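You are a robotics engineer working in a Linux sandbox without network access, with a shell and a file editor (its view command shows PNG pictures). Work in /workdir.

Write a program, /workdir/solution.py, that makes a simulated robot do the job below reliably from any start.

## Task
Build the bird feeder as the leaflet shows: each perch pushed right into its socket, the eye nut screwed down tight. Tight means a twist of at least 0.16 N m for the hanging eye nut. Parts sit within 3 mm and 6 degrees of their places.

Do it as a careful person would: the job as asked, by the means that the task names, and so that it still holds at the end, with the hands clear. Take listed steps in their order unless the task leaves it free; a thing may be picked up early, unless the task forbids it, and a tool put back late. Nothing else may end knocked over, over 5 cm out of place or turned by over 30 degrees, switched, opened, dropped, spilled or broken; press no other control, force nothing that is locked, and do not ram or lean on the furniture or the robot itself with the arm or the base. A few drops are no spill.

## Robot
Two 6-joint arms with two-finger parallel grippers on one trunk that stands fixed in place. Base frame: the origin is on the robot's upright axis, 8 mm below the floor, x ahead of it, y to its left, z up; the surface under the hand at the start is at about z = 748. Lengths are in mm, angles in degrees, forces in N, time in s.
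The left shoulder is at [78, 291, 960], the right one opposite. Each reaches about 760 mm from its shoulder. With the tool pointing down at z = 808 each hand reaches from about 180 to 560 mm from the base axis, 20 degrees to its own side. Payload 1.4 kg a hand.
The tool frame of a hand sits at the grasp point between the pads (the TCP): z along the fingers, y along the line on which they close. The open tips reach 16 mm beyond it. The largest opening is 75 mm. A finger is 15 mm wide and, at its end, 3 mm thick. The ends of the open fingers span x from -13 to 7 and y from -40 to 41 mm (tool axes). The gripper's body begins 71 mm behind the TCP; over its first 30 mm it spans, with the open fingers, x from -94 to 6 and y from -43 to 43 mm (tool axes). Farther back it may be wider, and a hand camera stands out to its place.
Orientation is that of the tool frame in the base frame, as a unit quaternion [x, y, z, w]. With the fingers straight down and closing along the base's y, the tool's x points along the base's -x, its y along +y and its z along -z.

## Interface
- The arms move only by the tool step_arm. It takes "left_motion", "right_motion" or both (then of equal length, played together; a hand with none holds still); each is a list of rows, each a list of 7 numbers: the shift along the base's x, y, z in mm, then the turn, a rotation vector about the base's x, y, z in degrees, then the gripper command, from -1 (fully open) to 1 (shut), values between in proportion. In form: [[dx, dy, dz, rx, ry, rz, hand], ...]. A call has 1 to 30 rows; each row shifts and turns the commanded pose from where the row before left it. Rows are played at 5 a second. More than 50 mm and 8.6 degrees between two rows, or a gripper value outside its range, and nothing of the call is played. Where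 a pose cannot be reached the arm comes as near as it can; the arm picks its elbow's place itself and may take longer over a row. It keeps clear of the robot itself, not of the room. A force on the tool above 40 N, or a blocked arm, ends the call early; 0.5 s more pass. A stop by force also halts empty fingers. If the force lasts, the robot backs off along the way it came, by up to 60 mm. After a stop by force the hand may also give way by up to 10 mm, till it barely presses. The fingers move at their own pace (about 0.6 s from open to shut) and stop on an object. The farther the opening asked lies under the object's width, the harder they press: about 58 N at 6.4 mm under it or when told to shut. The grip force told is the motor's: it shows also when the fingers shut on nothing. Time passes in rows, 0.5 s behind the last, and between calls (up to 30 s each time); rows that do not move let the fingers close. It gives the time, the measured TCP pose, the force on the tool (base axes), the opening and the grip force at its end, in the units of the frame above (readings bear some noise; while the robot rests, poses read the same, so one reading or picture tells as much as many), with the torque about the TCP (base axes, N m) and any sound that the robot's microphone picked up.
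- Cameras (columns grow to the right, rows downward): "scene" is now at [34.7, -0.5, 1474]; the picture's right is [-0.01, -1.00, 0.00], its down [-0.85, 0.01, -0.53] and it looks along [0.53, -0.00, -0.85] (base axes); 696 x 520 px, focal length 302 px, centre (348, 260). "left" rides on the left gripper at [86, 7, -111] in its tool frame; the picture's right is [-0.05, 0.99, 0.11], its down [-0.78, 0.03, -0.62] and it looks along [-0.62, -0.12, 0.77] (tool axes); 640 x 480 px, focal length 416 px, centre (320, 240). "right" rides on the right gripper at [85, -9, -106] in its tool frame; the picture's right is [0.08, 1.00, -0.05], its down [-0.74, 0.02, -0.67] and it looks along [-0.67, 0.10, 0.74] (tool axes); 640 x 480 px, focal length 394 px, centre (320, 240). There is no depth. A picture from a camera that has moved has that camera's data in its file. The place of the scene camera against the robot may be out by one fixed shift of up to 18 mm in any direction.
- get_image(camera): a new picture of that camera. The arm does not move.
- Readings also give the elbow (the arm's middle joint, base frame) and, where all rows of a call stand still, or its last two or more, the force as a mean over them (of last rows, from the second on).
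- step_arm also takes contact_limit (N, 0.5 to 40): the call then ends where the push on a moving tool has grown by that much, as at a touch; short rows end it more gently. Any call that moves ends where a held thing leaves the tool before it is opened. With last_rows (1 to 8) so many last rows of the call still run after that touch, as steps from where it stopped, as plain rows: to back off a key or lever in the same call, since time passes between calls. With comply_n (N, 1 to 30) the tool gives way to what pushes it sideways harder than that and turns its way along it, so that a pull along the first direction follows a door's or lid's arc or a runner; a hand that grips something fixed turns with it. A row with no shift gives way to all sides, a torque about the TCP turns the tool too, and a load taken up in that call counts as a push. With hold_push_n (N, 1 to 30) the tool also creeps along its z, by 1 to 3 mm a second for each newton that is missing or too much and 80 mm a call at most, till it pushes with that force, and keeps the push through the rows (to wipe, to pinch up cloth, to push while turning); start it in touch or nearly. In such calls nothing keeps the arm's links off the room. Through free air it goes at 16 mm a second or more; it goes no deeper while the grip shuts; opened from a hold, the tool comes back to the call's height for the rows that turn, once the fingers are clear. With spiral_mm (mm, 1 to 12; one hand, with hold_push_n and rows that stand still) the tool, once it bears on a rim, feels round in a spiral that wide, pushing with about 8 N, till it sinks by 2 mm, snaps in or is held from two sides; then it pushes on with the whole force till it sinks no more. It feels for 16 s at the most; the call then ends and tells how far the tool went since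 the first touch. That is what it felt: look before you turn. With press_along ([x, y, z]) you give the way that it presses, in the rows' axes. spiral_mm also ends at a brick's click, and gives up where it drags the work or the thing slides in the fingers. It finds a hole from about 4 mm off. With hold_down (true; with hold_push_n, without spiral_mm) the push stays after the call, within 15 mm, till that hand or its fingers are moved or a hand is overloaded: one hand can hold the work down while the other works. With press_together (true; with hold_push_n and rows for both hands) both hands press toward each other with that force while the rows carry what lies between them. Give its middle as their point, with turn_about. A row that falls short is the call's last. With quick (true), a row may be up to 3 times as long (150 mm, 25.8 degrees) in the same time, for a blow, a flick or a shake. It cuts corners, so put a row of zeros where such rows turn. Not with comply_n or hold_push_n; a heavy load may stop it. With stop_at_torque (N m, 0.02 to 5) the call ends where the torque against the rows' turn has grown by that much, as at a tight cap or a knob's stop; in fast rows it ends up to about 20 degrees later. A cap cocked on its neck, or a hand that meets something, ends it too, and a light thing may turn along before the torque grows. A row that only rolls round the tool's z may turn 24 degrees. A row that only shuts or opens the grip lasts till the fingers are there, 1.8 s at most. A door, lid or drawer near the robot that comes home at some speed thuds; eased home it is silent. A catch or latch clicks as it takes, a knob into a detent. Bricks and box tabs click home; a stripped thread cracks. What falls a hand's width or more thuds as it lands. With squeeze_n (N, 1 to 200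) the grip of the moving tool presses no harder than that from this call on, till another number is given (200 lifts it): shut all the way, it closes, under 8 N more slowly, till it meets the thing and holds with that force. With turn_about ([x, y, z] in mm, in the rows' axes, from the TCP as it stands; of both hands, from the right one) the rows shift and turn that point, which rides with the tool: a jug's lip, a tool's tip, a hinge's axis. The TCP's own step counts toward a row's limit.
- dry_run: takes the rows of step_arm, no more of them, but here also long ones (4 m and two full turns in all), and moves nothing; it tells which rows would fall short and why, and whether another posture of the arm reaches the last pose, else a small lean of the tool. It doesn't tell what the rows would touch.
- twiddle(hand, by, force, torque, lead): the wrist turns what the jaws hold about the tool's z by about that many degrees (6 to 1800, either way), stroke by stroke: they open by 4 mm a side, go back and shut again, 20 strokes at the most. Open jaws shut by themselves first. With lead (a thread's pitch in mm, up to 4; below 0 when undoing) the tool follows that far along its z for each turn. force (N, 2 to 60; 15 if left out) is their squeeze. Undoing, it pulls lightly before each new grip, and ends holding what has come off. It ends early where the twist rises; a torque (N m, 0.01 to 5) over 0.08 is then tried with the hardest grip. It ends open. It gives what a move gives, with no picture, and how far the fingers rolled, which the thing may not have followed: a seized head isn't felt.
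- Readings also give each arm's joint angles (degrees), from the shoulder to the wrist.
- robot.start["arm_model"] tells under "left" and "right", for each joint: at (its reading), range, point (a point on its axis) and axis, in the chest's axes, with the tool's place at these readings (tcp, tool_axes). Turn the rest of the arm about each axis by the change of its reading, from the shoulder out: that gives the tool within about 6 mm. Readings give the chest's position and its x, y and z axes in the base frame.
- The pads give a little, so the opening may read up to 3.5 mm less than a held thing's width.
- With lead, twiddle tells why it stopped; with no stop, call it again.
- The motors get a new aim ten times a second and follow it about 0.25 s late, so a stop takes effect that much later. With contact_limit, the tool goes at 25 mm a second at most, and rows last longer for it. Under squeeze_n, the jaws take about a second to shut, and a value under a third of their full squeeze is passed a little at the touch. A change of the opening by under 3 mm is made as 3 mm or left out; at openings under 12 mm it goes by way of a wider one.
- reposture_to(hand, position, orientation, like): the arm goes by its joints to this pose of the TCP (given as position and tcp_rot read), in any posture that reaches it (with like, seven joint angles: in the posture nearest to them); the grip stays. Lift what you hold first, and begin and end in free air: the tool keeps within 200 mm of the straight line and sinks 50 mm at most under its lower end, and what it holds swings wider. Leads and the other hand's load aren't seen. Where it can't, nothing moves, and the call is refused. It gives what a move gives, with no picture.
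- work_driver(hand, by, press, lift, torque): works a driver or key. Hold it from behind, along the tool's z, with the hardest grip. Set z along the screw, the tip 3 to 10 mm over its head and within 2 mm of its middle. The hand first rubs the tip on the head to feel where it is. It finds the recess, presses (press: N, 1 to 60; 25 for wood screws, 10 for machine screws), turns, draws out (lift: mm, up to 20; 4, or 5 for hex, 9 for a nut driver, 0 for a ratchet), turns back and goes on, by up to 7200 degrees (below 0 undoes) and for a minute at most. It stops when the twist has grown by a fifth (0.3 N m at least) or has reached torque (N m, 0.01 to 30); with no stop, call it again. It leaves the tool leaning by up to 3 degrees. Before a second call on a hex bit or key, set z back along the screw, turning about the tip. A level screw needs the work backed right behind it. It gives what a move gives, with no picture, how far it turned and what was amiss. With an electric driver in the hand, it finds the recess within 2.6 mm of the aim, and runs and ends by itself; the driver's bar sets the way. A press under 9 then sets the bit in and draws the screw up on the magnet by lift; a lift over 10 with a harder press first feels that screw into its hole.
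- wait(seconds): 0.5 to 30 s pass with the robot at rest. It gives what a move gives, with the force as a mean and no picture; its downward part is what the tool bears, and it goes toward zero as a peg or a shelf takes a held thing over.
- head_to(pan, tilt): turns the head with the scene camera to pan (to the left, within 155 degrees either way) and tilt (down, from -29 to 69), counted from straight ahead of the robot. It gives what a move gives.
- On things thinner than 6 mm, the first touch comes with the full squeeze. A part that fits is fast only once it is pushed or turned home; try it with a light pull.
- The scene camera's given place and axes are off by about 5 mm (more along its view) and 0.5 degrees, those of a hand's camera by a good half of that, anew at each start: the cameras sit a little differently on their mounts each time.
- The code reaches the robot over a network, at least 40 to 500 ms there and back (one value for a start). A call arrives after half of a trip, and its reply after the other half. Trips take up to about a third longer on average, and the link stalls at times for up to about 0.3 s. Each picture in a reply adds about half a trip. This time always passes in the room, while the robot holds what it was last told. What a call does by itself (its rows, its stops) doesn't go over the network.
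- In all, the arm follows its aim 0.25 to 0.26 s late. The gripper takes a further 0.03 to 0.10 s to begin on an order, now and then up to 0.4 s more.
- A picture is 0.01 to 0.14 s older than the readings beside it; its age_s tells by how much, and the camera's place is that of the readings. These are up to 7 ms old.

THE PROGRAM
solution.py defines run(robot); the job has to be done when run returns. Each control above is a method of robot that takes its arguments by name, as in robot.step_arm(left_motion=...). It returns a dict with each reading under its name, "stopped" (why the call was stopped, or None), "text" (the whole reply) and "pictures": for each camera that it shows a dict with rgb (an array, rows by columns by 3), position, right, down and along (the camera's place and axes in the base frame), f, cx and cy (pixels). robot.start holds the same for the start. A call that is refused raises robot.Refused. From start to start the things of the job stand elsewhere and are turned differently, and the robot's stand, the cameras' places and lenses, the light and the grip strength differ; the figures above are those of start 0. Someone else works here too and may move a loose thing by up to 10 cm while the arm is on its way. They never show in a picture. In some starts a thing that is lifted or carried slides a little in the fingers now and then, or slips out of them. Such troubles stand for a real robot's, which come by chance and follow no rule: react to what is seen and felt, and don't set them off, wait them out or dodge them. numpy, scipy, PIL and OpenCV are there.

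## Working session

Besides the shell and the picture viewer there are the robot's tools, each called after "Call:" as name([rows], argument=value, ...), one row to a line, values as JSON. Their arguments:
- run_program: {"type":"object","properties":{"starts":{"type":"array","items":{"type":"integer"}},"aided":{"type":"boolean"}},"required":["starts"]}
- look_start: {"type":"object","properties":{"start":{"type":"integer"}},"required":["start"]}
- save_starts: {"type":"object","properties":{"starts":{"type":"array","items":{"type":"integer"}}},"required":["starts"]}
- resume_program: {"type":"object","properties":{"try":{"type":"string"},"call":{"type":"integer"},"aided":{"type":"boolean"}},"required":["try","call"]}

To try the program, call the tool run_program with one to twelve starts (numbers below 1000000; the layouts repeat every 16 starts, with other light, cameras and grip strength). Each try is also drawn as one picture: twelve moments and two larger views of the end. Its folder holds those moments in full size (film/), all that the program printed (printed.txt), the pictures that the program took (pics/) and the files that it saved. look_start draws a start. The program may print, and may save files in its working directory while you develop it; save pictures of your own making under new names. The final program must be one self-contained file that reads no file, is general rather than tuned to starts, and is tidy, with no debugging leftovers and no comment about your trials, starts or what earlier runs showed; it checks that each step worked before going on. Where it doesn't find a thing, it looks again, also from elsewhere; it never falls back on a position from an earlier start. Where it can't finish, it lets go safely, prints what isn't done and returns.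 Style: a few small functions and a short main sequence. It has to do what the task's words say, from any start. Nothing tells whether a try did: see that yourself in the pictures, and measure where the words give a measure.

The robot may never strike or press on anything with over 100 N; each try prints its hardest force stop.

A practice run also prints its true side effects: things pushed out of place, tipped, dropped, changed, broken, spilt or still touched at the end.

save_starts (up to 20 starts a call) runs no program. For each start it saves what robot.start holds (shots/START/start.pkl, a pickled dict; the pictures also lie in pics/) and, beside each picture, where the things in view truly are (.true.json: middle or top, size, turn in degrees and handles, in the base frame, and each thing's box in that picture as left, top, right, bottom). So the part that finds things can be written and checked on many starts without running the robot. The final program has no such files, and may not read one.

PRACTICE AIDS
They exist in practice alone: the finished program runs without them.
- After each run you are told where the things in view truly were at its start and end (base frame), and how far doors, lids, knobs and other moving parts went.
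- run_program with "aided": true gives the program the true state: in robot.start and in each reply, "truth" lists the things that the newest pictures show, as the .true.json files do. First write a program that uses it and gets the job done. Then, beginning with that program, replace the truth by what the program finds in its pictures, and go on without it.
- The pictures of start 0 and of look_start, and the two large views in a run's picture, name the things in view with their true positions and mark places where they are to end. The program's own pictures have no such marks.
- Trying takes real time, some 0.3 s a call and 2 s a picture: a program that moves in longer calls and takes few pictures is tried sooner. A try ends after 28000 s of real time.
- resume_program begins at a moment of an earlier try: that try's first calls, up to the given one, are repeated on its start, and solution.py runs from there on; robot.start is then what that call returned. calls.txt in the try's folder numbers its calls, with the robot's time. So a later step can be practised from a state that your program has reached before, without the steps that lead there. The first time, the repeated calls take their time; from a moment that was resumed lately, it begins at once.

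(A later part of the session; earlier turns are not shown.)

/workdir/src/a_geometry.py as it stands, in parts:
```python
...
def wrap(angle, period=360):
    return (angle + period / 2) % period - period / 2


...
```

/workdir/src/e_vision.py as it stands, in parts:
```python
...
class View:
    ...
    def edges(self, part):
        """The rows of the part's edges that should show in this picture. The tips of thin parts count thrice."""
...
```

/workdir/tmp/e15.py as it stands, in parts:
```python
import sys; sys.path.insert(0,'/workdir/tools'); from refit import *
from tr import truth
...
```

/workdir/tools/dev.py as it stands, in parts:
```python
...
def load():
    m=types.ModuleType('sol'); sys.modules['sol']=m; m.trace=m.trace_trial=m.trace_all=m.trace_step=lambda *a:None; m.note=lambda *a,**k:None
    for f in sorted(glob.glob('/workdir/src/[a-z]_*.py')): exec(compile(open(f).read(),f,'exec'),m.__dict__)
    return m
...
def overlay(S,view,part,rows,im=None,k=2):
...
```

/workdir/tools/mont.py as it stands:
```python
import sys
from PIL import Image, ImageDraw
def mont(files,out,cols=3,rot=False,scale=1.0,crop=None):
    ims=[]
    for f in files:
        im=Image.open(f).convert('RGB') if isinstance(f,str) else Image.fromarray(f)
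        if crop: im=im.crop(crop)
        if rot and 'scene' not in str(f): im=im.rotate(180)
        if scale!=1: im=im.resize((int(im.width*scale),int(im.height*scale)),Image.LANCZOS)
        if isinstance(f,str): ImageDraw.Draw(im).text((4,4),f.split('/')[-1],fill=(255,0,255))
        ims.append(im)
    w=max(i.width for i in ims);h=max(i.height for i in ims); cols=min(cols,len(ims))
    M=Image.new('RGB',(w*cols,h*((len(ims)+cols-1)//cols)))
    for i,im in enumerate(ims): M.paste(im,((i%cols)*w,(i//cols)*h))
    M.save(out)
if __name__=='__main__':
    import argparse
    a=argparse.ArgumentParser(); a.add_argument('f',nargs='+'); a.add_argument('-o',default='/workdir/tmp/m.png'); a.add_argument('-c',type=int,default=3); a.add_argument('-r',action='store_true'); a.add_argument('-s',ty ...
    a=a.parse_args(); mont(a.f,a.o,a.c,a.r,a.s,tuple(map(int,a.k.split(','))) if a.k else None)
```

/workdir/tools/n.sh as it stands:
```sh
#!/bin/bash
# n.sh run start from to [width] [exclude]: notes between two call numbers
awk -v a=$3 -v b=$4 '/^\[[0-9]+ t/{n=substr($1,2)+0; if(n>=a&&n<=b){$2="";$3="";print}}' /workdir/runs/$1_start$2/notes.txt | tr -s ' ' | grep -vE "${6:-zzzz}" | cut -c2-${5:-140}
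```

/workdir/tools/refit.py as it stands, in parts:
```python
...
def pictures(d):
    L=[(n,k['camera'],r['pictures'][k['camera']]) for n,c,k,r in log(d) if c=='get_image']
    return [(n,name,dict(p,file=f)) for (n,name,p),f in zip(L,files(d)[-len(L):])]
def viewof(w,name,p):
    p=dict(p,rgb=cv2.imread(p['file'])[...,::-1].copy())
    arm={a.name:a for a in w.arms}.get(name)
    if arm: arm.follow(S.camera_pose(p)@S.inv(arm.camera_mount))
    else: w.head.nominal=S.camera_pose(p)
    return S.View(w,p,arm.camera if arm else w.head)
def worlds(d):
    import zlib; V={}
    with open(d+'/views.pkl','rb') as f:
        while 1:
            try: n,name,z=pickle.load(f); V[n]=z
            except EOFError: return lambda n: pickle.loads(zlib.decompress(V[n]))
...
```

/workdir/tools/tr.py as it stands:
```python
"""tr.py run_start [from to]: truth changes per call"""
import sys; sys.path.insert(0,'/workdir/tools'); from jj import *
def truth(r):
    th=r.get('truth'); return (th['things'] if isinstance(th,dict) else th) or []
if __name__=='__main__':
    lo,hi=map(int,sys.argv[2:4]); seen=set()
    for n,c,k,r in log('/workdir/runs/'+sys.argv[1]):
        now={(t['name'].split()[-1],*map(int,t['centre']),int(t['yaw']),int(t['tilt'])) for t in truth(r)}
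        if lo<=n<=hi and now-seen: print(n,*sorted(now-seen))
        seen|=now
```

```bash
cd /workdir && cat > tmp/e16.py <<'E'
import pickle,glob,numpy as np
R=[r for f in glob.glob('/workdir/tmp/yaw_*.pkl') for r in pickle.load(open(f,'rb'))]
A=np.arange(-89.5,90); wrap=lambda a:(a+90)%180-90
print(len(R),np.mean([r['t'] for r in R]))
for where in('table','hand','stack'):
  for cam in (0,1):
    Q=[r for r in R if r['where']==where and (r['name']=='scene')==cam]
    if not Q: continue
    good=np.array([r['C'][abs(wrap(A-r['err']))<2.5].max() for r in Q]); bad=np.array([r['C'][abs(wrap(A-r['err']))>8].max() for r in Q])
    e=np.array([abs(wrap(A[r['C'].argmax()]-r['err'])) for r in Q])
    at13=np.array([r['C'][abs(abs(wrap(A-r['err']))-13)<1.5].max() for r in Q])
    pc=lambda x:np.percentile(x,[2,10,25,50,75,90,98]).round(2)
    print(where,cam,len(Q),'\n good',pc(good),'\n bad',pc(bad),'\n bad-good',pc(bad-good),(bad-good).max().round(2),'\n good-at13',pc(good-at13),'\n argmax err',pc(e))
    for r,g,b in zip(Q,good,bad):
        if b-g>.08: print('   ',r['run'],r['n'],r['name'],'%.2f %.2f sh %.2f err %.0f at %.0f K %d/%d dist %.0f'%(g,b,r['sh'],r['err'],A[r['C'].argmax()],r['K'][90],r['K'][r['C'].argmax()],r['dist']))
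print('WRONG')
for r in R:
    if abs(r['err'])>4.5: print(r['run'][-3:],r['n'],r['name'][0],r['where'][0],'err %.0f best %.0f: %.2f here %.2f K %d'%(r['err'],A[r['C'].argmax()],r['C'].max(),r['C'][88:92].max(),r['K'][r['C'].argmax()]),end=' | ')
E
python tmp/e16.py | cut -c1-6000
```

```text
1145 0.16043792124918976
table 0 215 
 good [0.   0.   0.   0.68 0.73 0.76 0.78] 
 bad [0.   0.38 0.46 0.56 0.64 0.7  0.74] 
 bad-good [-0.31 -0.23 -0.16 -0.05  0.22  0.55  0.72] 0.74 
 good-at13 [-0.66 -0.38  0.    0.1   0.21  0.26  0.34] 
 argmax err [8.000e-02 3.000e-01 8.200e-01 1.720e+00 1.048e+01 6.043e+01 8.936e+01]
    047_start151 12 left 0.00 0.61 sh 0.78 err 0 at 10 K 15/33 dist 649
    047_start151 92 right 0.00 0.51 sh 0.86 err 1 at -86 K 10/34 dist 616
    047_start151 95 right 0.00 0.49 sh 0.85 err 1 at -86 K 10/36 dist 616
    047_start151 104 right 0.00 0.50 sh 0.81 err 1 at -86 K 10/36 dist 616
    047_start151 237 right 0.43 0.54 sh 0.75 err 1 at -16 K 34/38 dist 504
    047_start151 240 right 0.36 0.46 sh 0.73 err 1 at -20 K 34/38 dist 495
    045_start125 16 left 0.00 0.29 sh 0.87 err 0 at -30 K 1/46 dist 423
    045_start125 21 right 0.00 0.60 sh 0.79 err 0 at 10 K 20/32 dist 702
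    045_start125 23 right 0.00 0.67 sh 0.81 err 0 at -10 K 20/38 dist 804
    045_start125 23 right 0.00 0.58 sh 0.82 err 0 at 10 K 14/32 dist 641
    045_start125 101 right 0.00 0.74 sh 0.92 err 0 at 10 K 16/34 dist 482
    045_start125 105 right 0.00 0.73 sh 0.94 err 0 at 10 K 16/34 dist 482
    045_start125 115 right 0.00 0.74 sh 0.99 err 0 at 10 K 16/34 dist 483
    045_start125 123 right 0.00 0.71 sh 0.90 err 0 at 10 K 14/32 dist 541
    045_start125 243 right 0.00 0.43 sh 0.96 err 0 at -62 K 0/38 dist 538
    047_start148 14 left 0.00 0.28 sh 0.84 err -17 at 78 K 10/37 dist 467
    047_start148 21 right 0.00 0.40 sh 0.89 err 1 at 82 K 12/34 dist 566
    047_start148 72 left 0.00 0.49 sh 0.80 err -17 at -88 K 13/44 dist 316
    047_start148 92 right 0.00 0.59 sh 0.81 err -17 at -10 K 41/41 dist 312
    047_start148 101 right 0.00 0.60 sh 0.77 err -17 at -10 K 41/41 dist 312
    047_start148 108 right 0.00 0.61 sh 0.80 err -17 at -10 K 41/41 dist 312
    047_start148 195 right 0.00 0.46 sh 0.56 err -17 at 0 K 66/66 dist 195
    047_start148 224 right 0.00 0.72 sh 0.79 err -17 at -10 K 27/32 dist 342
    047_start148 233 right 0.00 0.72 sh 0.77 err -17 at -10 K 26/32 dist 342
    047_start148 236 left 0.00 0.38 sh 0.71 err -17 at 50 K 0/38 dist 329
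    047_start148 240 left 0.00 0.41 sh 0.77 err -17 at 46 K 0/40 dist 329
    047_start148 241 right 0.00 0.72 sh 0.77 err -17 at -10 K 26/31 dist 343
    047_start148 247 right 0.00 0.65 sh 0.59 err -17 at -8 K 27/31 dist 343
    047_start148 253 left 0.00 0.46 sh 0.75 err -17 at 28 K 2/33 dist 390
    047_start152 14 left 0.00 0.47 sh 0.88 err -1 at -10 K 19/37 dist 417
    047_start152 14 left 0.00 0.36 sh 0.94 err -1 at -68 K 0/32 dist 452
    047_start152 21 right 0.00 0.60 sh 0.90 err -1 at -10 K 28/45 dist 488
    047_start152 111 right 0.00 0.60 sh 0.87 err -0 at -20 K 6/32 dist 707
    047_start152 171 right 0.00 0.60 sh 0.96 err -0 at -20 K 14/32 dist 471
    047_start152 176 right 0.46 0.61 sh 0.69 err -0 at -22 K 14/32 dist 492
    047_start144 128 left 0.00 0.34 sh 0.67 err 0 at 58 K 0/35 dist 432
    047_start144 226 left 0.00 0.45 sh 0.90 err 0 at 20 K 12/38 dist 489
    047_start144 238 left 0.00 0.42 sh 0.89 err 0 at 20 K 12/38 dist 489
    047_start144 242 left 0.00 0.43 sh 0.86 err 0 at 20 K 12/38 dist 489
    047_start144 250 left 0.00 0.43 sh 0.89 err 0 at 20 K 12/38 dist 490
    047_start144 254 left 0.00 0.44 sh 0.86 err 0 at 20 K 12/38 dist 490
    047_start144 266 left 0.00 0.44 sh 0.88 err 0 at 20 K 12/38 dist 490
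    045_start139 14 left 0.00 0.34 sh 0.75 err -0 at -46 K 3/38 dist 429
    045_start139 192 left 0.00 0.32 sh 0.85 err 0 at -50 K 4/39 dist 435
    045_start139 222 left 0.00 0.36 sh 0.85 err -0 at -46 K 4/32 dist 435
    045_start139 248 left 0.00 0.24 sh 0.84 err -0 at -70 K 7/30 dist 447
    045_start139 335 right 0.00 0.60 sh 0.87 err -0 at -12 K 14/39 dist 328
    047_start159 21 right 0.00 0.49 sh 0.78 err -0 at 70 K 8/33 dist 865
    047_start159 59 right 0.00 0.43 sh 0.79 err -0 at -30 K 0/31 dist 520
    047_start159 68 right 0.00 0.67 sh 0.87 err -0 at -10 K 19/38 dist 367
    047_start159 77 left 0.00 0.67 sh 0.94 err -0 at -20 K 16/34 dist 427
    047_start146 12 left 0.00 0.50 sh 0.87 err 0 at -22 K 13/32 dist 576
    047_start146 40 left 0.00 0.59 sh 1.00 err 1 at -10 K 14/32 dist 498
    047_start146 42 left 0.00 0.51 sh 0.89 err 0 at -20 K 13/32 dist 574
    047_start146 145 right 0.00 0.43 sh 0.81 err 1 at -30 K 1/38 dist 618
    047_start146 154 right 0.00 0.44 sh 0.72 err 1 at -20 K 0/31 dist 709
    047_start146 317 right 0.43 0.60 sh 0.61 err 1 at 14 K 38/37 dist 614
    047_start146 369 right 0.41 0.61 sh 0.60 err 1 at 14 K 38/37 dist 602
    047_start146 436 right 0.00 0.44 sh 0.71 err 1 at 22 K 25/38 dist 604
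table 1 83 
 good [0.66 0.66 0.67 0.69 0.71 0.73 0.75] 
 bad [0.58 0.6  0.62 0.64 0.66 0.68 0.72] 
 bad-good [-0.1  -0.08 -0.06 -0.05 -0.03 -0.02  0.01] 0.04 
 good-at13 [0.02 0.04 0.06 0.08 0.11 0.14 0.16] 
 argmax err [0.04 0.16 0.29 0.54 1.33 1.81 6.66]
hand 0 116 
 good [0.   0.56 0.63 0.68 0.72 0.74 0.78] 
 bad [0.   0.37 0.43 0.48 0.52 0.58 0.64] 
 bad-good [-0.3  -0.27 -0.24 -0.2  -0.14 -0.08  0.  ] 0.41 
 good-at13 [0.   0.14 0.19 0.24 0.29 0.33 0.35] 
 argmax err [6.000e-02 2.300e-01 4.000e-01 6.500e-01 1.310e+00 1.640e+00 8.862e+01]
    047_start151 267 left 0.00 0.41 sh 0.96 err -2 at 50 K 0/33 dist 336
    047_start148 265 right 0.00 0.26 sh 0.81 err -13 at 40 K 2/47 dist 291
stack 0 669 
 good [0.   0.   0.   0.64 0.7  0.74 0.78] 
 bad [0.   0.   0.37 0.44 0.5  0.57 0.64] 
 bad-good [-0.33 -0.27 -0.22 -0.13  0.    0.38  0.5 ] 0.64 
 good-at13 [-0.38  0.    0.    0.17  0.27  0.33  0.39] 
 argmax err [2.000e-02 2.100e-01 5.600e-01 1.430e+00 5.117e+01 8.919e+01 8.987e+01]
    047_start151 175 left 0.00 0.40 sh 0.88 err 1 at -38 K 0/56 dist 261
    047_start151 178 left 0.00 0.39 sh 0.92 err 1 at -38 K 0/63 dist 244
    047_start151 186 left 0.00 0.39 sh 0.84 err 1 at -38 K 1/63 dist 244
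    047_start151 189 left 0.00 0.43 sh 0.88 err 1 at -88 K 0/30 dist 233
    047_start151 197 left 0.00 0.44 sh 0.78 err 1 at -90 K 0/30 dist 236
    047_start151 202 left 0.00 0.41 sh 0.89 err 1 at 88 K 0/30 dist 224
    047_start151 267 left 0.00 0.47 sh 0.63 err -1 at -80 K 0/30 dist 316
    047_start151 279 left 0.00 0.45 sh 0.65 err -1 at -80 K 0/30 dist 317
    047_start151 284 left 0.00 0.46 sh 0.65 err -1 at -80 K 0/30 dist 317
    047_start151 290 left 0.00 0.46 sh 0.65 err -1 at 72 K 0/31 dist 318
    047_start151 301 right 0.00 0.40 sh 0.99 err 1 at -30 K 16/32 dist 252
    047_start151 315 right 0.00 0.45 sh 0.89 err 1 at -30 K 2/42 dist 231
    047_start151 352 left 0.00 0.38 sh 0.99 err 1 at -30 K 0/48 dist 239
    047_start151 364 left 0.00 0.39 sh 0.94 err 1 at -30 K 0/49 dist 229
    047_start151 369 left 0.00 0.46 sh 0.95 err 0 at 80 K 0/30 dist 231
    047_start151 499 right 0.00 0.34 sh 0.61 err 1 at -30 K 0/37 dist 379
    045_start125 134 right 0.00 0.39 sh 0.96 err 1 at 58 K 12/52 dist 263
    045_start125 203 right 0.00 0.45 sh 0.92 err 1 at 28 K 0/32 dist 239
    045_start125 237 left 0.00 0.40 sh 0.72 err 0 at -80 K 0/33 dist 257
    045_start125 313 right 0.00 0.51 sh 0.61 err 2 at 40 K 20/35 dist 144
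    045_start125 333 right 0.00 0.38 sh 0.51 err 2 at 30 K 4/33 dist 340
    045_start125 341 right 0.00 0.35 sh 0.59 err 2 at -82 K 4/33 dist 340
    045_start125 349 right 0.00 0.36 sh 0.57 err 2 at -80 K 4/33 dist 340
    045_start125 354 right 0.00 0.37 sh 0.56 err 2 at -82 K 4/33 dist 340
    045_start125 363 right 0.00 0.37 sh 0.58 err 2 at 30 K 4/33 dist 340
    045_start125 370 right 0.00 0.36 sh 0.60 err 2 at -82 K 4/33 dist 340
    045_start125 372 right 0.00 0.48 sh 0.76 err -1 at -10 K 9/30 dist 431
    045_start125 384 right 0.00 0.19 sh 0.97 err 0 at 30 K 4/39 dist 247
    045_start125 395 right 0.00 0.24 sh 0.94 err 1 at 30 K 10/48 dist 236
    045_start125 401 right 0.00 0.30 sh 0.89 err -0 at -86 K 0/30 dist 223
    045_start125 427 left 0.00 0.38 sh 1.00 err 0 at -40 K 0/56 dist 259
    045_start125 428 right 0.00 0.53 sh 0.63 err 1 at 12 K 29/37 dist 336
    045_start125 447 left 0.00 0.38 sh 0.95 err 0 at 68 K 3/61 dist 229
    045_start125 462 left 0.00 0.39 sh 0.61 err 2 at -20 K 0/34 dist 270
    047_start148 159 right 0.00 0.36 sh 0.86 err 1 at -86 K 5/32 dist 392
    047_start148 195 right 0.00 0.40 sh 0.82 err 2 at -76 K 2/30 dist 211
    047_start148 369 left 0.00 0.30 sh 0.53 err 0 at 52 K 4/35 dist 453
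    047_start148 373 left 0.00 0.43 sh 0.97 err -12 at -54 K 0/34 dist 404
    047_start148 399 left 0.00 0.27 sh 0.52 err 0 at -68 K 0/40 dist 453
    047_start148 469 left 0.00 0.31 sh 0.56 err -1 at 50 K 4/35 dist 453
    047_start148 469 left 0.00 0.58 sh 0.78 err -7 at 50 K 30/35 dist 384
    047_start148 499 left 0.00 0.32 sh 0.62 err -1 at 50 K 4/38 dist 450
    047_start148 499 left 0.00 0.58 sh 0.76 err -7 at 50 K 30/33 dist 380
    047_start148 549 left 0.00 0.31 sh 0.61 err -1 at 50 K 4/35 dist 454
    047_start148 553 left 0.00 0.43 sh 0.92 err -7 at -48 K 0/34 dist 404
    047_start148 579 left 0.00 0.32 sh 0.55 err -1 at 50 K 2/33 dist 453
    047_start148 600 left 0.00 0.50 sh 0.89 err -7 at -36 K 0/35 dist 404
    047_start148 626 left 0.00 0.32 sh 0.56 err -1 at 50 K 4/35 dist 454
    047_start148 630 left 0.00 0.49 sh 0.89 err -6 at -36 K 0/35 dist 403
    047_start148 656 left 0.00 0.31 sh 0.56 err -1 at 52 K 4/35 dist 454
    047_start152 170 left 0.00 0.49 sh 0.62 err -3 at 80 K 13/42 dist 269
    047_start152 191 left 0.00 0.47 sh 0.65 err -1 at -34 K 2/49 dist 241
    047_start152 196 left 0.00 0.47 sh 0.82 err -0 at -34 K 3/57 dist 232
    047_start152 312 right 0.00 0.52 sh 0.91 err 7 at 50 K 20/44 dist 148
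    047_start152 385 right 0.00 0.57 sh 0.74 err -3 at 0 K 36/36 dist 388
    047_start152 395 left 0.00 0.50 sh 0.59 err 5 at -20 K 21/43 dist 293
    047_start152 397 right 0.00 0.37 sh 0.82 err -2 at 30 K 4/44 dist 246
    047_start152 409 right 0.00 0.37 sh 1.00 err -1 at 32 K 3/50 dist 238
    047_start152 415 right 0.00 0.38 sh 0.85 err -1 at 28 K 0/46 dist 224
    047_start152 468 right 0.00 0.30 sh 0.60 err 5 at 42 K 11/31 dist 299
    047_start152 471 right 0.00 0.29 sh 0.60 err 5 at 58 K 11/33 dist 299
    047_start152 490 left 0.00 0.32 sh 0.79 err 1 at -40 K 5/38 dist 227
    047_start152 529 right 0.00 0.26 sh 0.58 err 6 at 74 K 4/32 dist 371
    047_start152 539 right 0.00 0.25 sh 0.60 err 5 at 74 K 4/32 dist 371
    047_start152 545 right 0.00 0.26 sh 0.58 err 5 at 42 K 5/33 dist 371
    047_start152 564 left 0.00 0.37 sh 0.71 err -1 at -60 K 13/32 dist 329
    047_start152 568 left 0.00 0.41 sh 0.68 err -1 at -60 K 13/30 dist 329
    047_start152 577 left 0.00 0.40 sh 0.60 err -1 at -60 K 13/31 dist 330
    047_start152 597 left 0.00 0.39 sh 0.53 err -1 at -80 K 0/31 dist 329
    047_start152 602 left 0.00 0.37 sh 0.53 err -1 at -80 K 0/31 dist 328
    047_start152 605 left 0.00 0.37 sh 0.57 err -1 at -80 K 0/31 dist 328
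    047_start152 610 left 0.00 0.37 sh 0.54 err -1 at -80 K 0/31 dist 328
    047_start152 618 left 0.00 0.40 sh 0.65 err -1 at -80 K 0/31 dist 329
    047_start152 630 right 0.00 0.35 sh 0.68 err 5 at 10 K 27/33 dist 201
    047_start152 648 right 0.00 0.38 sh 0.62 err -1 at 36 K 20/51 dist 353
    047_start152 658 right 0.00 0.38 sh 0.64 err -1 at 36 K 20/51 dist 354
    047_start152 669 right 0.00 0.38 sh 0.71 err -1 at 24 K 20/41 dist 354
    047_start144 122 right 0.00 0.40 sh 0.68 err -0 at 26 K 5/49 dist 255
    047_start144 168 left 0.00 0.38 sh 0.84 err 1 at -80 K 0/32 dist 263
    047_start144 331 right 0.00 0.33 sh 0.96 err 0 at 50 K 0/39 dist 249
    047_start144 332 left 0.00 0.32 sh 0.51 err 1 at -62 K 14/32 dist 307
    047_start144 335 left 0.00 0.32 sh 0.51 err 1 at -68 K 14/32 dist 308
    047_start144 342 right 0.00 0.13 sh 0.97 err -3 at 40 K 0/50 dist 237
    047_start144 351 right 0.00 0.20 sh 0.94 err -3 at 30 K 0/49 dist 229
    047_start144 356 right 0.00 0.12 sh 0.94 err -3 at 50 K 1/50 dist 233
    047_start144 377 right 0.00 0.48 sh 0.62 err 2 at 30 K 28/34 dist 281
    047_start144 392 left 0.00 0.42 sh 0.82 err 1 at -22 K 3/30 dist 244
    047_start144 404 left 0.00 0.37 sh 0.80 err 1 at -34 K 3/57 dist 234
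    047_start144 410 left 0.00 0.35 sh 0.71 err 1 at -34 K 0/61 dist 220
    047_start144 442 left 0.00 0.32 sh 0.87 err 0 at -30 K 5/48 dist 183
    047_start144 446 left 0.00 0.35 sh 0.82 err 1 at -36 K 13/69 dist 166
    047_start144 561 left 0.00 0.25 sh 0.63 err 1 at 66 K 0/60 dist 183
    045_start139 122 right 0.00 0.37 sh 0.80 err 0 at -80 K 11/42 dist 379
    045_start139 133 right 0.00 0.42 sh 0.86 err 0 at 34 K 3/53 dist 244
    045_start139 168 right 0.00 0.40 sh 0.79 err 1 at 48 K 19/33 dist 221
    045_start139 201 right 0.00 0.35 sh 0.66 err 0 at 22 K 21/32 dist 643
    045_start139 489 right 0.00 0.08 sh 0.91 err -1 at 54 K 0/30 dist 230
    045_start139 528 left 0.00 0.39 sh 0.98 err -1 at -28 K 16/33 dist 240
    045_start139 540 left 0.00 0.26 sh 0.89 err -1 at -42 K 5/58 dist 231
    045_start139 546 left 0.00 0.32 sh 0.62 err 0 at -20 K 6/42 dist 221
    045_start139 564 left 0.00 0.49 sh 0.66 err -0 at 16 K 27/30 dist 591
    045_start139 584 left 0.00 0.17 sh 0.86 err -1 at -64 K 0/34 dist 147
    045_start139 875 left 0.00 0.44 sh 0.73 err -0 at -64 K 5/42 dist 250
    047_start159 182 right 0.00 0.38 sh 0.70 err -0 at 30 K 0/53 dist 227
    047_start159 211 left 0.00 0.47 sh 0.99 err -0 at 80 K 0/47 dist 268
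    047_start159 214 left 0.00 0.45 sh 0.67 err -0 at 46 K 6/30 dist 253
    047_start159 229 left 0.00 0.45 sh 0.73 err -0 at -36 K 6/50 dist 244
    047_start159 234 left 0.00 0.48 sh 0.83 err -0 at 86 K 4/52 dist 235
    047_start159 347 left 0.00 0.38 sh 0.93 err -0 at -70 K 10/32 dist 252
    047_start159 355 left 0.00 0.37 sh 0.97 err 0 at -60 K 12/30 dist 252
    047_start159 358 left 0.00 0.38 sh 0.92 err 0 at -50 K 6/30 dist 242
    047_start159 368 left 0.00 0.32 sh 0.98 err 1 at -50 K 5/45 dist 232
    047_start159 385 right 0.00 0.50 sh 0.55 err 1 at -10 K 26/45 dist 258
    047_start159 385 right 0.00 0.64 sh 0.80 err 1 at -10 K 29/57 dist 233
    047_start159 547 right 0.00 0.43 sh 0.61 err 4 at 62 K 19/35 dist 297
    047_start159 547 right 0.00 0.49 sh 0.63 err 3 at 40 K 20/35 dist 299
    047_start159 552 right 0.00 0.42 sh 0.57 err 3 at 60 K 16/33 dist 335
    047_start159 552 right 0.00 0.28 sh 0.52 err 2 at -80 K 0/32 dist 332
    047_start146 255 right 0.00 0.34 sh 0.68 err -19 at 10 K 20/40 dist 334
    047_start146 264 right 0.00 0.44 sh 0.88 err -23 at -30 K 0/30 dist 255
    047_start146 292 right 0.00 0.44 sh 0.76 err -17 at 22 K 0/49 dist 224
    047_start146 336 left 0.00 0.48 sh 0.73 err -24 at -20 K 41/41 dist 457
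    047_start146 417 left 0.00 0.53 sh 0.64 err -22 at -20 K 42/41 dist 455
    047_start146 517 right 0.00 0.56 sh 0.71 err -23 at 16 K 27/30 dist 630
    047_start146 538 left 0.00 0.61 sh 0.73 err -23 at -20 K 37/33 dist 457
    047_start146 545 right 0.00 0.30 sh 0.60 err -23 at -50 K 25/33 dist 523
    047_start146 547 right 0.00 0.53 sh 0.70 err -23 at 14 K 27/30 dist 627
    047_start146 679 left 0.00 0.56 sh 0.71 err -24 at -20 K 39/30 dist 456
    047_start146 686 right 0.00 0.41 sh 0.67 err -24 at -40 K 25/30 dist 523
    047_start146 730 left 0.00 0.57 sh 0.67 err -25 at -20 K 37/32 dist 455
    047_start146 737 right 0.00 0.29 sh 0.69 err -25 at -50 K 25/33 dist 522
stack 1 62 
 good [0.   0.56 0.66 0.71 0.77 0.8  0.83] 
 bad [0.46 0.52 0.61 0.64 0.66 0.69 0.72] 
 bad-good [-0.18 -0.14 -0.11 -0.07 -0.05 -0.01  0.64] 0.65 
 good-at13 [-0.58  0.08  0.12  0.14  0.17  0.22  0.3 ] 
 argmax err [0.13 0.36 0.87 1.72 3.6  4.19 6.63]
    047_start152 259 scene 0.00 0.60 sh 0.60 err 7 at 10 K 28/40 dist 851
    047_start152 261 scene 0.00 0.61 sh 0.61 err 7 at 10 K 28/40 dist 863
    047_start146 673 scene 0.00 0.65 sh 0.56 err -24 at -20 K 36/32 dist 841
    047_start146 724 scene 0.00 0.65 sh 0.52 err -25 at -20 K 36/33 dist 841
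WRONG
151 722 s s err -8 best -10: 0.72 here 0.62 K 40 | 151 724 s s err -7 best -10: 0.69 here 0.61 K 39 | 151 724 s s err -8 best -14: 0.73 here 0.62 K 36 | 148 6 s t err -19 best 40: 0.71 here 0.53 K 37 | 148 8 s t err -18 best -20: 0.66 here 0.00 K 36 | 148 12 l t err -17 best -18: 0.72 here 0.46 K 35 | 148 14 l t err -17 best 78: 0.28 here 0.00 K 37 | 148 21 r t err -17 best -18: 0.70 here 0.46 K 44 | 148 23 r t err -17 best -18: 0.70 here 0.57 K 42 | 148 72 l t err -17 best -88: 0.49 here 0.00 K 44 | 148 92 r t err -17 best -10: 0.61 here 0.47 K 41 | 148 101 r t err -17 best -10: 0.61 here 0.49 K 41 | 148 108 r t err -17 best -10: 0.62 here 0.48 K 41 | 148 124 r t err -17 best -18: 0.72 here 0.54 K 42 | 148 129 r t err -17 best -18: 0.75 here 0.46 K 45 | 148 131 r t err -16 best -18: 0.76 here 0.53 K 52 | 148 159 r t err -17 best -18: 0.77 here 0.49 K 49 | 148 168 l t err -17 best -90: 0.00 here 0.00 K 0 | 148 195 r t err -17 best 0: 0.46 here 0.46 K 66 | 148 212 l t err -17 best -16: 0.40 here 0.38 K 45 | 148 224 r t err -17 best -10: 0.73 here 0.59 K 32 | 148 233 r t err -17 best -10: 0.72 here 0.59 K 32 | 148 236 l t err -17 best 50: 0.38 here 0.00 K 38 | 148 240 l t err -17 best 46: 0.41 here 0.00 K 40 | 148 241 r t err -17 best -10: 0.72 here 0.59 K 31 | 148 247 r t err -17 best -8: 0.65 here 0.59 K 31 | 148 253 l t err -17 best 28: 0.46 here 0.00 K 33 | 148 256 l t err -16 best -18: 0.69 here 0.36 K 72 | 148 258 l t err -14 best -16: 0.71 here 0.36 K 98 | 148 265 r h err -13 best 40: 0.26 here 0.00 K 47 | 148 271 l h err -14 best -14: 0.68 here 0.40 K 107 | 148 274 l h err -14 best -16: 0.67 here 0.48 K 107 | 148 275 r h err -14 best -14: 0.80 here 0.50 K 46 | 148 281 r h err -13 best -14: 0.78 here 0.54 K 46 | 148 287 l h err -14 best -14: 0.71 here 0.57 K 70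 | 148 301 r s err -11 best -12: 0.79 here 0.55 K 59 | 148 304 r s err -11 best -12: 0.79 here 0.56 K 59 | 148 306 r s err -11 best -12: 0.68 here 0.33 K 82 | 148 312 r s err -15 best -16: 0.69 here 0.27 K 102 | 148 315 r s err -13 best -14: 0.69 here 0.30 K 102 | 148 334 l s err -13 best -14: 0.75 here 0.45 K 50 | 148 336 r s err -13 best -14: 0.79 here 0.50 K 60 | 148 343 s s err -12 best -16: 0.69 here 0.43 K 39 | 148 345 s s err -12 best -14: 0.72 here 0.46 K 39 | 148 361 s s err -12 best -14: 0.73 here 0.47 K 45 | 148 363 s s err -12 best -16: 0.68 here 0.42 K 44 | 148 369 l s err -12 best -14: 0.68 here 0.38 K 35 | 148 373 l s err -12 best -54: 0.43 here 0.00 K 34 | 148 380 r s err -12 best -14: 0.76 here 0.57 K 45 | 148 391 s s err -12 best -14: 0.70 here 0.44 K 45 | 148 395 s s err -12 best -14: 0.73 here 0.44 K 45 | 148 399 l s err -12 best -14: 0.68 here 0.38 K 35 | 148 416 r s err -12 best -14: 0.79 here 0.54 K 59 | 148 421 r s err -12 best -14: 0.69 here 0.36 K 81 | 148 423 r s err -12 best -14: 0.68 here 0.32 K 104 | 148 427 r s err -9 best -12: 0.68 here 0.29 K 105 | 148 434 r s err -10 best -12: 0.68 here 0.28 K 105 | 148 439 r s err -10 best -12: 0.67 here 0.29 K 105 | 148 453 l s err -8 best -8: 0.73 here 0.46 K 54 | 148 461 s s err -8 best -10: 0.70 here 0.60 K 40 | 148 463 s s err -8 best -12: 0.68 here 0.57 K 40 | 148 469 l s err -7 best 50: 0.58 here 0.36 K 35 | 148 473 l s err -7 best -90: 0.00 here 0.00 K 16 | 148 480 r s err -7 best -8: 0.77 here 0.67 K 45 | 148 491 s s err -7 best -10: 0.70 here 0.61 K 40 | 148 495 s s err -7 best -8: 0.72 here 0.63 K 39 | 148 499 l s err -7 best 50: 0.58 here 0.37 K 33 | 148 508 r s err -7 best -8: 0.74 here 0.51 K 37 | 148 510 r s err -7 best -8: 0.77 here 0.68 K 49 | 148 523 s s err -7 best -12: 0.68 here 0.58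 K 40 | 148 525 s s err -7 best -8: 0.71 here 0.62 K 39 | 148 541 s s err -7 best -10: 0.71 here 0.61 K 44 | 148 543 s s err -7 best -10: 0.68 here 0.57 K 45 | 148 549 l s err -7 best -8: 0.68 here 0.44 K 35 | 148 553 l s err -7 best -48: 0.43 here 0.00 K 34 | 148 560 r s err -7 best -8: 0.77 here 0.69 K 49 | 148 571 s s err -7 best -8: 0.71 here 0.63 K 45 | 148 575 s s err -7 best -8: 0.72 here 0.64 K 44 | 148 579 l s err -7 best -8: 0.69 here 0.45 K 35 | 148 590 s s err -7 best -10: 0.68 here 0.59 K 45 | 148 592 s s err -7 best -8: 0.72 here 0.64 K 44 | 148 600 l s err -7 best -36: 0.50 here 0.00 K 35 | 148 605 r s err -7 best -8: 0.74 here 0.56 K 37 | 148 618 s s err -7 best -8: 0.70 here 0.62 K 45 | 148 620 s s err -6 best -10: 0.68 here 0.60 K 45 | 148 626 l s err -6 best -6: 0.68 here 0.47 K 35 | 148 630 l s err -6 best -36: 0.49 here 0.00 K 35 | 148 637 r s err -6 best -6: 0.77 here 0.70 K 49 | 148 648 s s err -6 best -8: 0.71 here 0.63 K 45 | 148 652 s s err -6 best -8: 0.73 here 0.66 K 44 | 148 656 l s err -6 best -8: 0.67 here 0.46 K 35 | 152 235 l s err 7 best 10: 0.61 here 0.54 K 35 | 152 237 l s err 7 best 6: 0.62 here 0.58 K 39 | 152 248 r s err 7 best 8: 0.62 here 0.57 K 39 | 152 250 r s err 7 best 6: 0.66 here 0.51 K 32 | 152 259 s s err 7 best 10: 0.70 here 0.61 K 40 | 152 261 s s err 7 best 10: 0.66 here 0.00 K 40 | 152 300 l s err 7 best 6: 0.62 here 0.49 K 46 | 152 308 r s err 7 best -90: 0.00 here 0.00 K 0 | 152 312 r s err 7 best 50: 0.52 here 0.00 K 44 | 152 313 l s err 7 best 6: 0.62 here 0.49 K 46 | 152 318 l s err 5 best 4: 0.62 here 0.54 K 46 | 152 324 l s err 5 best 4: 0.62 here 0.54 K 46 | 152 350 r s err 5 best 6: 0.68 here 0.54 K 35 | 152 354 r s err 5 best 6: 0.68 here 0.56 K 35 | 152 362 r s err 5 best 6: 0.69 here 0.55 K 35 | 152 366 r s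 err 5 best 6: 0.69 here 0.57 K 35 | 152 376 r s err 5 best 6: 0.69 here 0.55 K 35 | 152 383 r s err 5 best 6: 0.68 here 0.54 K 35 | 152 385 r s err 5 best 6: 0.68 here 0.61 K 37 | 152 395 l s err 5 best -20: 0.50 here 0.00 K 43 | 152 397 r s err 5 best 6: 0.69 here 0.52 K 47 | 152 409 r s err 5 best 6: 0.72 here 0.52 K 47 | 152 415 r s err 5 best 6: 0.71 here 0.53 K 49 | 152 468 r s err 5 best 42: 0.30 here 0.00 K 31 | 152 471 r s err 5 best 58: 0.29 here 0.00 K 33 | 152 478 l s err 5 best 6: 0.65 here 0.54 K 44 | 152 482 r s err 5 best -90: 0.00 here 0.00 K 0 | 152 484 l s err 5 best 6: 0.66 h
```

```bash
cd /workdir && cat > tmp/e16.py <<'E'
import pickle,glob,numpy as np
R=[r for f in glob.glob('/workdir/tmp/yaw_*.pkl') for r in pickle.load(open(f,'rb'))]
A=np.arange(-89.5,90); wrap=lambda a:(a+90)%180-90
for lo,gain,pen in [(.62,.1,0),(.64,.1,0),(.64,.1,.001),(.62,.08,.001),(.62,.08,.002),(.6,.08,.002),(.66,.1,0)]:
    out=[]
    for off in (0,3,6,15,30,60):
        n=fix=bad=0
        for r in R:
            for sg in (1,-1):
                h=r['err']+sg*off; near=abs(wrap(A-h))<1.01
                if r['K'][near].min()<30: continue
                n+=1; C=r['C']-pen*abs(wrap(A-h))
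                if C.max()>max(lo,C[near].max()+gain):
                    e=abs(wrap(A[C.argmax()]-r['err'])); fix+=e<4; bad+=e>max(off,4)+1
        out.append('%d: %.2f/%.3f'%(off,fix/n,bad/n))
    print(lo,gain,pen,*out,sep='  ')
E
python tmp/e16.py;  export OMP_NUM_THREADS=1 PYTHONPATH=$PYTHONPATH:/workdir; tools/n.sh 047 152 203 224 130 "seek base|look"; python tools/tr.py 047_start152 205 236 | cut -c1-200
```

```text
0.62  0.1  0  0: 0.01/0.000  3: 0.23/0.000  6: 0.57/0.001  15: 0.78/0.002  30: 0.80/0.002  60: 0.75/0.000
0.64  0.1  0  0: 0.01/0.000  3: 0.20/0.000  6: 0.52/0.001  15: 0.72/0.001  30: 0.74/0.001  60: 0.70/0.000
0.64  0.1  0.001  0: 0.01/0.000  3: 0.19/0.000  6: 0.50/0.000  15: 0.67/0.001  30: 0.62/0.001  60: 0.38/0.000
0.62  0.08  0.001  0: 0.01/0.000  3: 0.28/0.000  6: 0.59/0.001  15: 0.74/0.001  30: 0.71/0.001  60: 0.50/0.000
0.62  0.08  0.002  0: 0.01/0.000  3: 0.26/0.000  6: 0.56/0.000  15: 0.69/0.000  30: 0.53/0.000  60: 0.14/0.000
0.6  0.08  0.002  0: 0.01/0.000  3: 0.28/0.000  6: 0.61/0.000  15: 0.75/0.000  30: 0.65/0.000  60: 0.25/0.000
0.66  0.1  0  0: 0.01/0.000  3: 0.18/0.000  6: 0.46/0.001  15: 0.65/0.001  30: 0.67/0.001  60: 0.63/0.000
203 relaxed [ 5.07 -4.23 0.64]
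209 stand by -50.0 190 20 0.68
211 PERCHED 0.71 80.0 0.75
211 CHECKPOINT second_perch call 211
211 STEP lower tube
211 RELAY tube 20.87 left [590. 50. 752.36] 26.32 9
214 settle [ 0.23 -0.54 1.96 0. -0.2 0.06]
215 seek tube [0.7 0.68]
216 settle [ 0.29 -0.83 6.26 -0.3 -0.67 -0.08]
217 settle [-3.59 1.36 -9.37 0.35 0.56 -0.11]
218 settle [-3.24 1.13 -5.73 0.29 0.92 -0.01]
219 settle [ -3. 0.92 -12.97 0.38 1.07 -0.13]
220 settle [-1.15 0.43 -4.54 0.36 0.76 -0.13]
220 grip tube 75.0 [-1.15 0.43 -4.54 0.36 0.76 -0.13]
223 TROUBLE the jaws missed the tube
205 ('perch', 547, -37, 769, 78, 23)
212 ('pot', 1051, 265, 790, -110, 0)
214 ('tube', 728, 31, 775, 140, 0)
216 ('tube', 729, 33, 775, 141, 0)
217 ('tube', 730, 34, 775, 141, 0)
```

```bash
cd /workdir && export OMP_NUM_THREADS=1 PYTHONPATH=$PYTHONPATH:/workdir; cat src/i_stack.py; tools/n.sh 047 150 45 85 130 "seek "; python tools/tr.py 047_start150 45 85 | cut -c1-200
```

```text
# ---------------------------------------------------------------- the stack on the rod

# The height of each part's foot in the stack; for the nut, where its thread begins.
SEATS = (0, 3.9, 4.7, 55.9, 99.3, 150.5, 192.8, 199.3, 239)
# Where the narrow bores begin over the foot, and how deep the wide parts reach into each other.
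BORES, SPIGOT = {"cone": 0, "lid": 0, "roof": 19.9, "nut": 0}, 6.5
ON_ROD = np.array([0.5, 0.5, 3, 2, 2, 3])


def on_rod(world, height):
    return pose(origin(world.stack[0].pose()) + height * world.scale * Z, world.line * Z)


def rod_stages(world, kind):
    """The next part's poses on its way from over the rod down to where it is let go."""
    heights = np.linspace(ROD_TOP + 28 - BORES.get(kind, 0), SEATS[len(world.stack)] + 4 * (kind == "nut"), 4)
    return [on_rod(world, height) for height in heights]


def attend(world, arm, target, tools):
    """Goes to the first of the tool poses and lets the other arm watch the target from the side."""
    body = body_cloud(arm, tools)
    keep_out = np.vstack([body, body - 20 * unit(origin(arm.mount) * Y)])
    make_way(world, world.other(arm), keep_out)
    travel(world, arm, arm.solve(tools[0])[0])
    stand_by(world, world.other(arm), target, azimuth(target - origin(tools[-1] @ arm.camera_mount)), keep_out)


def check_room(world, arm, place, points, tolerance):
    """Makes sure that the hand can still take its load to this place."""
    if ease(world, arm, [carrying(arm, place)[None]], points, arm.opening) < -tolerance - 1.5 * world.retries:
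        raise Trouble(f"the {arm.load.kind} has slid too far in the fingers")


def station(world, arm, height, turn):
    """The load's pose at a height on the rod, provided that it can still go all the way down."""
    check_room(world, arm, rod_stages(world, arm.load.kind)[-1] @ turn, scenery(world, arm.load), 1)
    return on_rod(world, height) @ turn


def sink(world, arm, tool):
    """Takes the load down the rod bit by bit, as long as the hand follows."""
    drop = origin(arm.pose())[2] - origin(tool)[2]
    for goal in raised(tool, np.linspace(drop, 0, int(abs(drop) / 35) + 2)[1:]):
        glide(world, arm, goal, 15)
        note("sink", origin(goal) - origin(arm.pose()))
        if norm(origin(goal) - origin(arm.pose())) > 12:
            raise Trouble(f"the {arm.load.kind} is caught on the rod")


def thread(world, part):
    """Fetches a part, takes it over the rod and sets it on the stack."""
    kind, seat, stages, points = part.kind, SEATS[len(world.stack)], rod_stages(world, part.kind), scenery(world, part)
    arm, grip = fetch(world, part, {arm: wanted_grips(world, arm, kind, stages, points) for arm in world.arms})
    turn = best_turn(world, arm, stages, grip, points)
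    focus = origin(on_rod(world, ROD_TOP - 10 if kind in BORES else seat + 15))
    attend(world, arm, focus, placing_poses(rod_stages(world, kind), turn @ inv(part.local())))
    watch(world, arm)
    if kind not in BORES:
        aside = slide(unit(arm.pose()[:3, 2] * (1, 1, 0)), -6)
        glide(world, arm, aside @ arm.pose())
        sink(world, arm, aside @ carrying(arm, station(world, arm, seat + 32, turn)))
        watch(world, arm)
    meeting = ROD_TOP - BORES[kind] if kind in BORES else seat + SPIGOT
    enter(world, arm, lambda: station(world, arm, meeting, turn), BORES.get(kind, 0) * Z, -Z, 6 * (meeting > seat + 20))
    if kind != "nut":
        if kind in BORES:
            sink(world, arm, carrying(arm, station(world, arm, seat + 10, turn)))
        glide(world, arm, carrying(arm, station(world, arm, seat - 2, turn)), 3)
        bear(world, {arm: -2 * Z}, 3)
        note("seat", difference(part.pose(), on_rod(world, seat) @ turn))
    release(world, arm, on_rod(world, seat) @ turn, world.stack[0], ON_ROD)
    world.stack[0].scatter(1)


def accept(world, part):
    """Looks whether a part on the rod is on its seat, and if so counts it to the stack."""
    seat, views = SEATS[len(world.stack)], [world.view(eye) for eye in world.arms]
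    seek_stack(world, views)
    if not seek(views, [part], lambda doubt: part.loosen(doubt * ON_ROD), (0, 3, 8)):
        world.lose(part)
        raise Trouble(f"the {part.kind} is not on the rod")
    local = inv(on_rod(world, seat)) @ part.pose()
    excess, lean, yaw = local[2, 3] - 4 * (part.kind == "nut"), np.arccos(min(local[2, 2], 1)) / RAD, azimuth(local[:3, 0])
    note("PLACED", part.kind, origin(local), lean, yaw)
    if excess > 2 + 0.4 * world.retries or lean > 4 + world.retries or part.kind == "ring" and abs(wrap(yaw, 180)) > 7:
        return False
    part.put(world.stack[0], raised(on_rod(world, seat), local[2, 3]) @ spin(Z, yaw), (0.6, 0.6, 0.5, 0.2, 0.2, 2))
    world.stack.append(part)
    return True


def stack(world, kind):
    """Adds the next part to the stack. One that was left on the rod in a mishap is looked at first."""
    base = world.stack[0]
    begun = [part for part in world.parts if part.parent is base and part not in world.stack]
    part = min(begun or world.loose(kind), key=lambda part: norm(origin(part.pose()) - origin(base.pose())))
    if begun:
        for arm in world.arms:
            stand_by(world, arm, part.point(0, 0, 15), 0)
        if accept(world, part):
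            return
    thread(world, part)
    if not accept(world, part):
        raise Trouble(f"the {kind} is not on its seat")

45 look44 left base:.70/3
45 look45 right base:.93/3
45 look44 left cone:.95/0 cone:.96/0 cone:.94/0
45 look45 right cone:.48/17! cone:.50/15! cone:.50/15!
45 watch [ 1.17 -0.38 -0.25 0.32 -0.36 0.17]
45 line up [-0.8 0.55 -3.97]
46 settle [ 1.16 0.13 -0.72 0.12 -0.06 0. ]
46 thrust 1.79
47 pressed 3.84
49 entered 2.95 [-0.42 -0.43 -2.95]
50 pressed 4.03
51 entered 2.98 [-1.82 0.17 -2.98]
54 look53 left base:.62/6
54 look54 right base:.95/1
54 look53 left cone:.94/0
54 look54 right cone:.50/17
54 watch [ 1.22 -0.4 -0.15 0.27 -0.6 0.12]
55 settle [ 0.52 2.23 -0.11 0.23 0.11 0.19]
56 settle [-0.88 0.18 -0.05 -0.08 0.17 0.02]
58 look57 left base:.69/32
58 look58 right base:.95/1
58 look57 left cone:.94/0 cone:.95/0 cone:.94/0
58 look58 right cone:.31/7! cone:.33/9! cone:.33/9!
58 watch [ 1.35 -0.26 -0.19 0.25 -0.55 0.12]
58 line up [-1.51 -2. -4.24]
59 settle [-1.05 -1.94 -1.12 0.14 0.11 -0.3 ]
60 settle [ 0.55 -0.79 0.1 0.06 -0.1 -0. ]
62 look61 left base:.70/11
62 look62 right base:.91/0
62 look61 left cone:.95/0 cone:.94/0 cone:.94/0
62 look62 right cone:.31/6! cone:.36/7! cone:.36/7!
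62 watch [ 1.39 -0.29 -0.23 0.18 -0.39 0.12]
62 line up [ 1.88 1.64 -4.53]
63 settle [ 0.36 1.62 0.36 -0.02 -0.11 0.21]
64 settle [ 1.26 -0.18 -0.15 -0.19 -0.16 0.03]
66 look65 left base:.65/7
66 look66 right base:.94/0
66 look65 left cone:.91/0 cone:.92/0 cone:.91/0
66 look66 right cone:.28/3! cone:.29/2! cone:.30/3!
66 watch [ 1.28 -0.37 -0.21 0.18 -0.42 0.12]
66 line up [ 1.31 -1.41 -4.99]
67 settle [-0.68 -0.94 0.84 -0.21 -0.06 -0.13]
68 settle [-1.21 -0.43 0.25 -0.12 0.01 -0.16]
70 look69 left base:.63/3
70 look70 right base:.95/0
70 look69 left cone:.92/0 cone:.91/0 cone:.92/0
70 look70 right cone:.35/3! cone:.35/3! cone:.35/3!
70 watch [ 1.27 -0.42 -0.2 0.15 -0.43 0.13]
70 line up [-1.06 -0.36 -4.63]
71 settle [-0.21 -1.41 0.14 -0.03 0.1 -0.19]
71 thrust 2.64
72 pressed 6.24
73 entered 5.27 [-3.03 2.5 -5.27]
75 look74 left base:.61/1
75 look75 right base:.95/0
75 look74 left cone:.95/0 cone:.94/0 cone:.95/0
75 look75 right cone:.49/30! cone:.49/31! cone:.49/31!
75 watch [ 1.3 -0.39 -0.18 0.16 -0.43 0.13]
76 proof 5.92
77 pressed 6.09
78 entered 4.3 [ 3.69 -0.54 -4.3 ]
80 look79 left base:.75/1
80 look80 right base:.96/0
80 look79 left cone:.90/0 cone:.91/0 cone:.91/0
80 look80 right cone:.46/20! cone:.59/23 cone:.59/23!
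80 watch [ 1.24 -0.4 -0.13 0.08 -0.22 0.11]
81 proof 5.46
84 look83 left base:.65/22
84 look84 right base:.94/1
84 look83 left cone:.93/0 cone:.94/0 cone:.94/0
84 look84 right cone:.25/4! cone:.25/4! cone:.25/4!
84 watch [ 1.16 -0.46 -0.11 -0.1 -0.07 0.13]
85 settle [ 0.47 1.46 -0.71 0.03 0.21 0.31]
46 ('cone', 469, 100, 1000, 99, 1)
47 ('cone', 467, 101, 999, 99, 1)
48 ('cone', 468, 100, 999, 99, 1)
49 ('cone', 469, 99, 999, 100, 1)
52 ('cone', 468, 100, 1008, 99, 1)
55 ('cone', 471, 100, 1008, 100, 1)
56 ('cone', 473, 103, 1008, 100, 1)
59 ('cone', 471, 101, 1010, 100, 1)
60 ('cone', 470, 100, 1009, 100, 1)
63 ('cone', 472, 102, 1009, 100, 1)
64 ('cone', 471, 103, 1010, 100, 1)
67 ('cone', 472, 103, 1009, 100, 1)
68 ('cone', 473, 102, 1009, 100, 1)
71 ('cone', 471, 102, 1002, 100, 1)
72 ('cone', 468, 104, 998, 100, 1)
73 ('cone', 468, 103, 999, 100, 1)
76 ('cone', 474, 101, 999, 100, 1)
77 ('cone', 474, 102, 999, 100, 1)
78 ('cone', 475, 101, 1000, 100, 2)
81 ('cone', 475, 100, 999, 100, 2)
82 ('cone', 475, 101, 1009, 100, 2)
85 ('cone', 473, 103, 1011, 100, 1)
```

```bash
cd /workdir && export OMP_NUM_THREADS=1 PYTHONPATH=$PYTHONPATH:/workdir; tools/n.sh 047 150 0 45 200 "settle"; cat > tmp/e17.py <<'E'
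import sys; sys.path.insert(0,'/workdir/tools'); from refit import *
from mont import mont
d='/workdir/runs/'+sys.argv[1]; P={n:(name,p) for n,name,p in pictures(d)}; W=worlds(d); ims=[]
for n in map(int,sys.argv[2:]):
    w=W(n); v=viewof(w,*P[n]); im=None
    for p in w.stack+[a.load for a in w.arms if a.load]: im=dev.overlay(S,v,p,v.edges(p),im)
    ims.append(cv2.resize(im[::-1,::-1],None,fx=.7,fy=.7,interpolation=cv2.INTER_AREA))
mont(ims,'/workdir/tmp/m.png',2)
E
python tmp/e17.py 047_start150 44 45
```

```text
0 HAND 0.97 1.39 [-0.38 1.76 -1.36 0.1 0. -0.24]
0 HAND 0.98 2.94 [-1.89 -2.64 2.34 0.03 0.07 0.26]
0 STEP finding the parts
4 look4 scene
4 found base 2.11 [467.09 105.95 745.59]
4 found roof 2.16 [ 593.37 -111.5 745.57]
4 found ring 2.0 [574.41 301.05 745.83]
4 found ring 1.95 [499.81 349.89 745.84]
4 found lid 2.11 [ 487.92 -277.61 745.84]
4 found cone 1.94 [475.7 242.53 745.84]
4 found tube 2.14 [393.87 453.37 745.89]
4 found tube 2.07 [378.93 287.21 745.95]
4 found perch 2.18 [ 450.23 -160.81 761.58]
4 found perch 2.09 [ 373.68 -160.83 761.34]
4 found perch 1.94 [ 413.27 -157.53 761.58]
4 found perch 1.95 [ 488.44 -166.59 761.22]
21 look6 scene base:.81/3 roof:.96/1 ring:.85/1 ring:.81/1 lid:.95/0 cone:.87/0 tube:.93/0 tube:.92/0 perch:.98/1 perch:1.00/1 perch:.88/0 perch:1.00/1
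21 look8 scene base:.80/1 roof:.92/0 ring:.82/4 ring:.79/2 lid:.87/1 cone:.96/0 tube:.88/2 tube:.88/0 perch:.99/1 perch:.85/1 perch:.80/11 perch:.89/0
21 look10 left base:.55/19 roof:.95/2 ring:.86/6 lid:.79/9 perch:.93/4 perch:.79/8 perch:.77/5 perch:.79/5
21 look12 left base:.71/5 roof:.92/9 ring:.81/1 ring:.79/9 cone:.88/1 tube:.69/4 perch:.95/1 perch:.80/7 perch:.35/21! perch:.89/4
21 look14 left base:.80/7 ring:.82/14 ring:.77/3
21 look16 left base:.75/8 ring:.82/0 ring:.79/1 cone:.97/0 tube:.76/1 tube:.74/6
21 look18 left ring:.83/4 ring:.84/0 cone:.91/1 tube:.79/2 tube:.79/6
21 look21 right base:.83/5 roof:.91/10 ring:.80/3 ring:.86/0 cone:.95/0
21 found nut 1.91 [ 718.61 -198.22 753.5 ]
30 look23 right base:.74/2 roof:.95/0 ring:.84/2 ring:.81/2 lid:.90/5 tube:.90/7 tube:.84/2 perch:.84/2 perch:1.00/2 perch:.93/1 perch:.99/1 nut:.85/0
30 look25 right roof:.93/2 nut:.83/5
30 look27 right roof:.94/1 lid:.92/0 perch:.82/4 perch:.96/2 perch:.87/2 nut:.79/1
30 look29 right lid:.90/0
30 CHECKPOINT finding_the_parts call 30
30 STEP mapping the table
30 ROOM 3.5 0.99 741.31
30 CHECKPOINT mapping_the_table call 30
30 STEP making room round the base
30 LINE 100 [0 1 0 0 0 0 0 5 5 6 7 5 5 3 0 0 0 1]
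30 STROKES [11.33 30. 12.41 96. ]
30 CHECKPOINT making_room_round_the_base call 30
30 STEP cone
30 FETCH cone 6.61 left 40.0 58.0
33 look32 left base:.79/15 ring:.87/0 ring:.88/3 cone:.78/2 tube:.35/5! tube:.64/7
36 look35 left cone:.94/2
37 grip cone 13.4 [-0.85 0.47 -0.89 0.23 0.44 -0.15]
39 stand by 90.0 390 5 0.37
42 look41 left base:.78/10
42 look42 right base:.94/9
42 seek base [0.86]
42 look41 left cone:.94/0 cone:.94/0 cone:.94/0
42 look42 right cone:.38/15! cone:.38/13! cone:.42/14!
42 seek cone [0.65 0.49 0.46]
42 watch [ 1.06 -0.48 -0.25 0.26 -0.3 0.17]
45 look44 left base:.70/3
45 look45 right base:.93/3
45 seek base [0.81]
45 look44 left cone:.95/0 cone:.96/0 cone:.94/0
45 look45 right cone:.48/17! cone:.50/15! cone:.50/15!
45 seek cone [0.65 0.5 0.46]
45 watch [ 1.17 -0.38 -0.25 0.32 -0.36 0.17]
45 line up [-0.8 0.55 -3.97]
```

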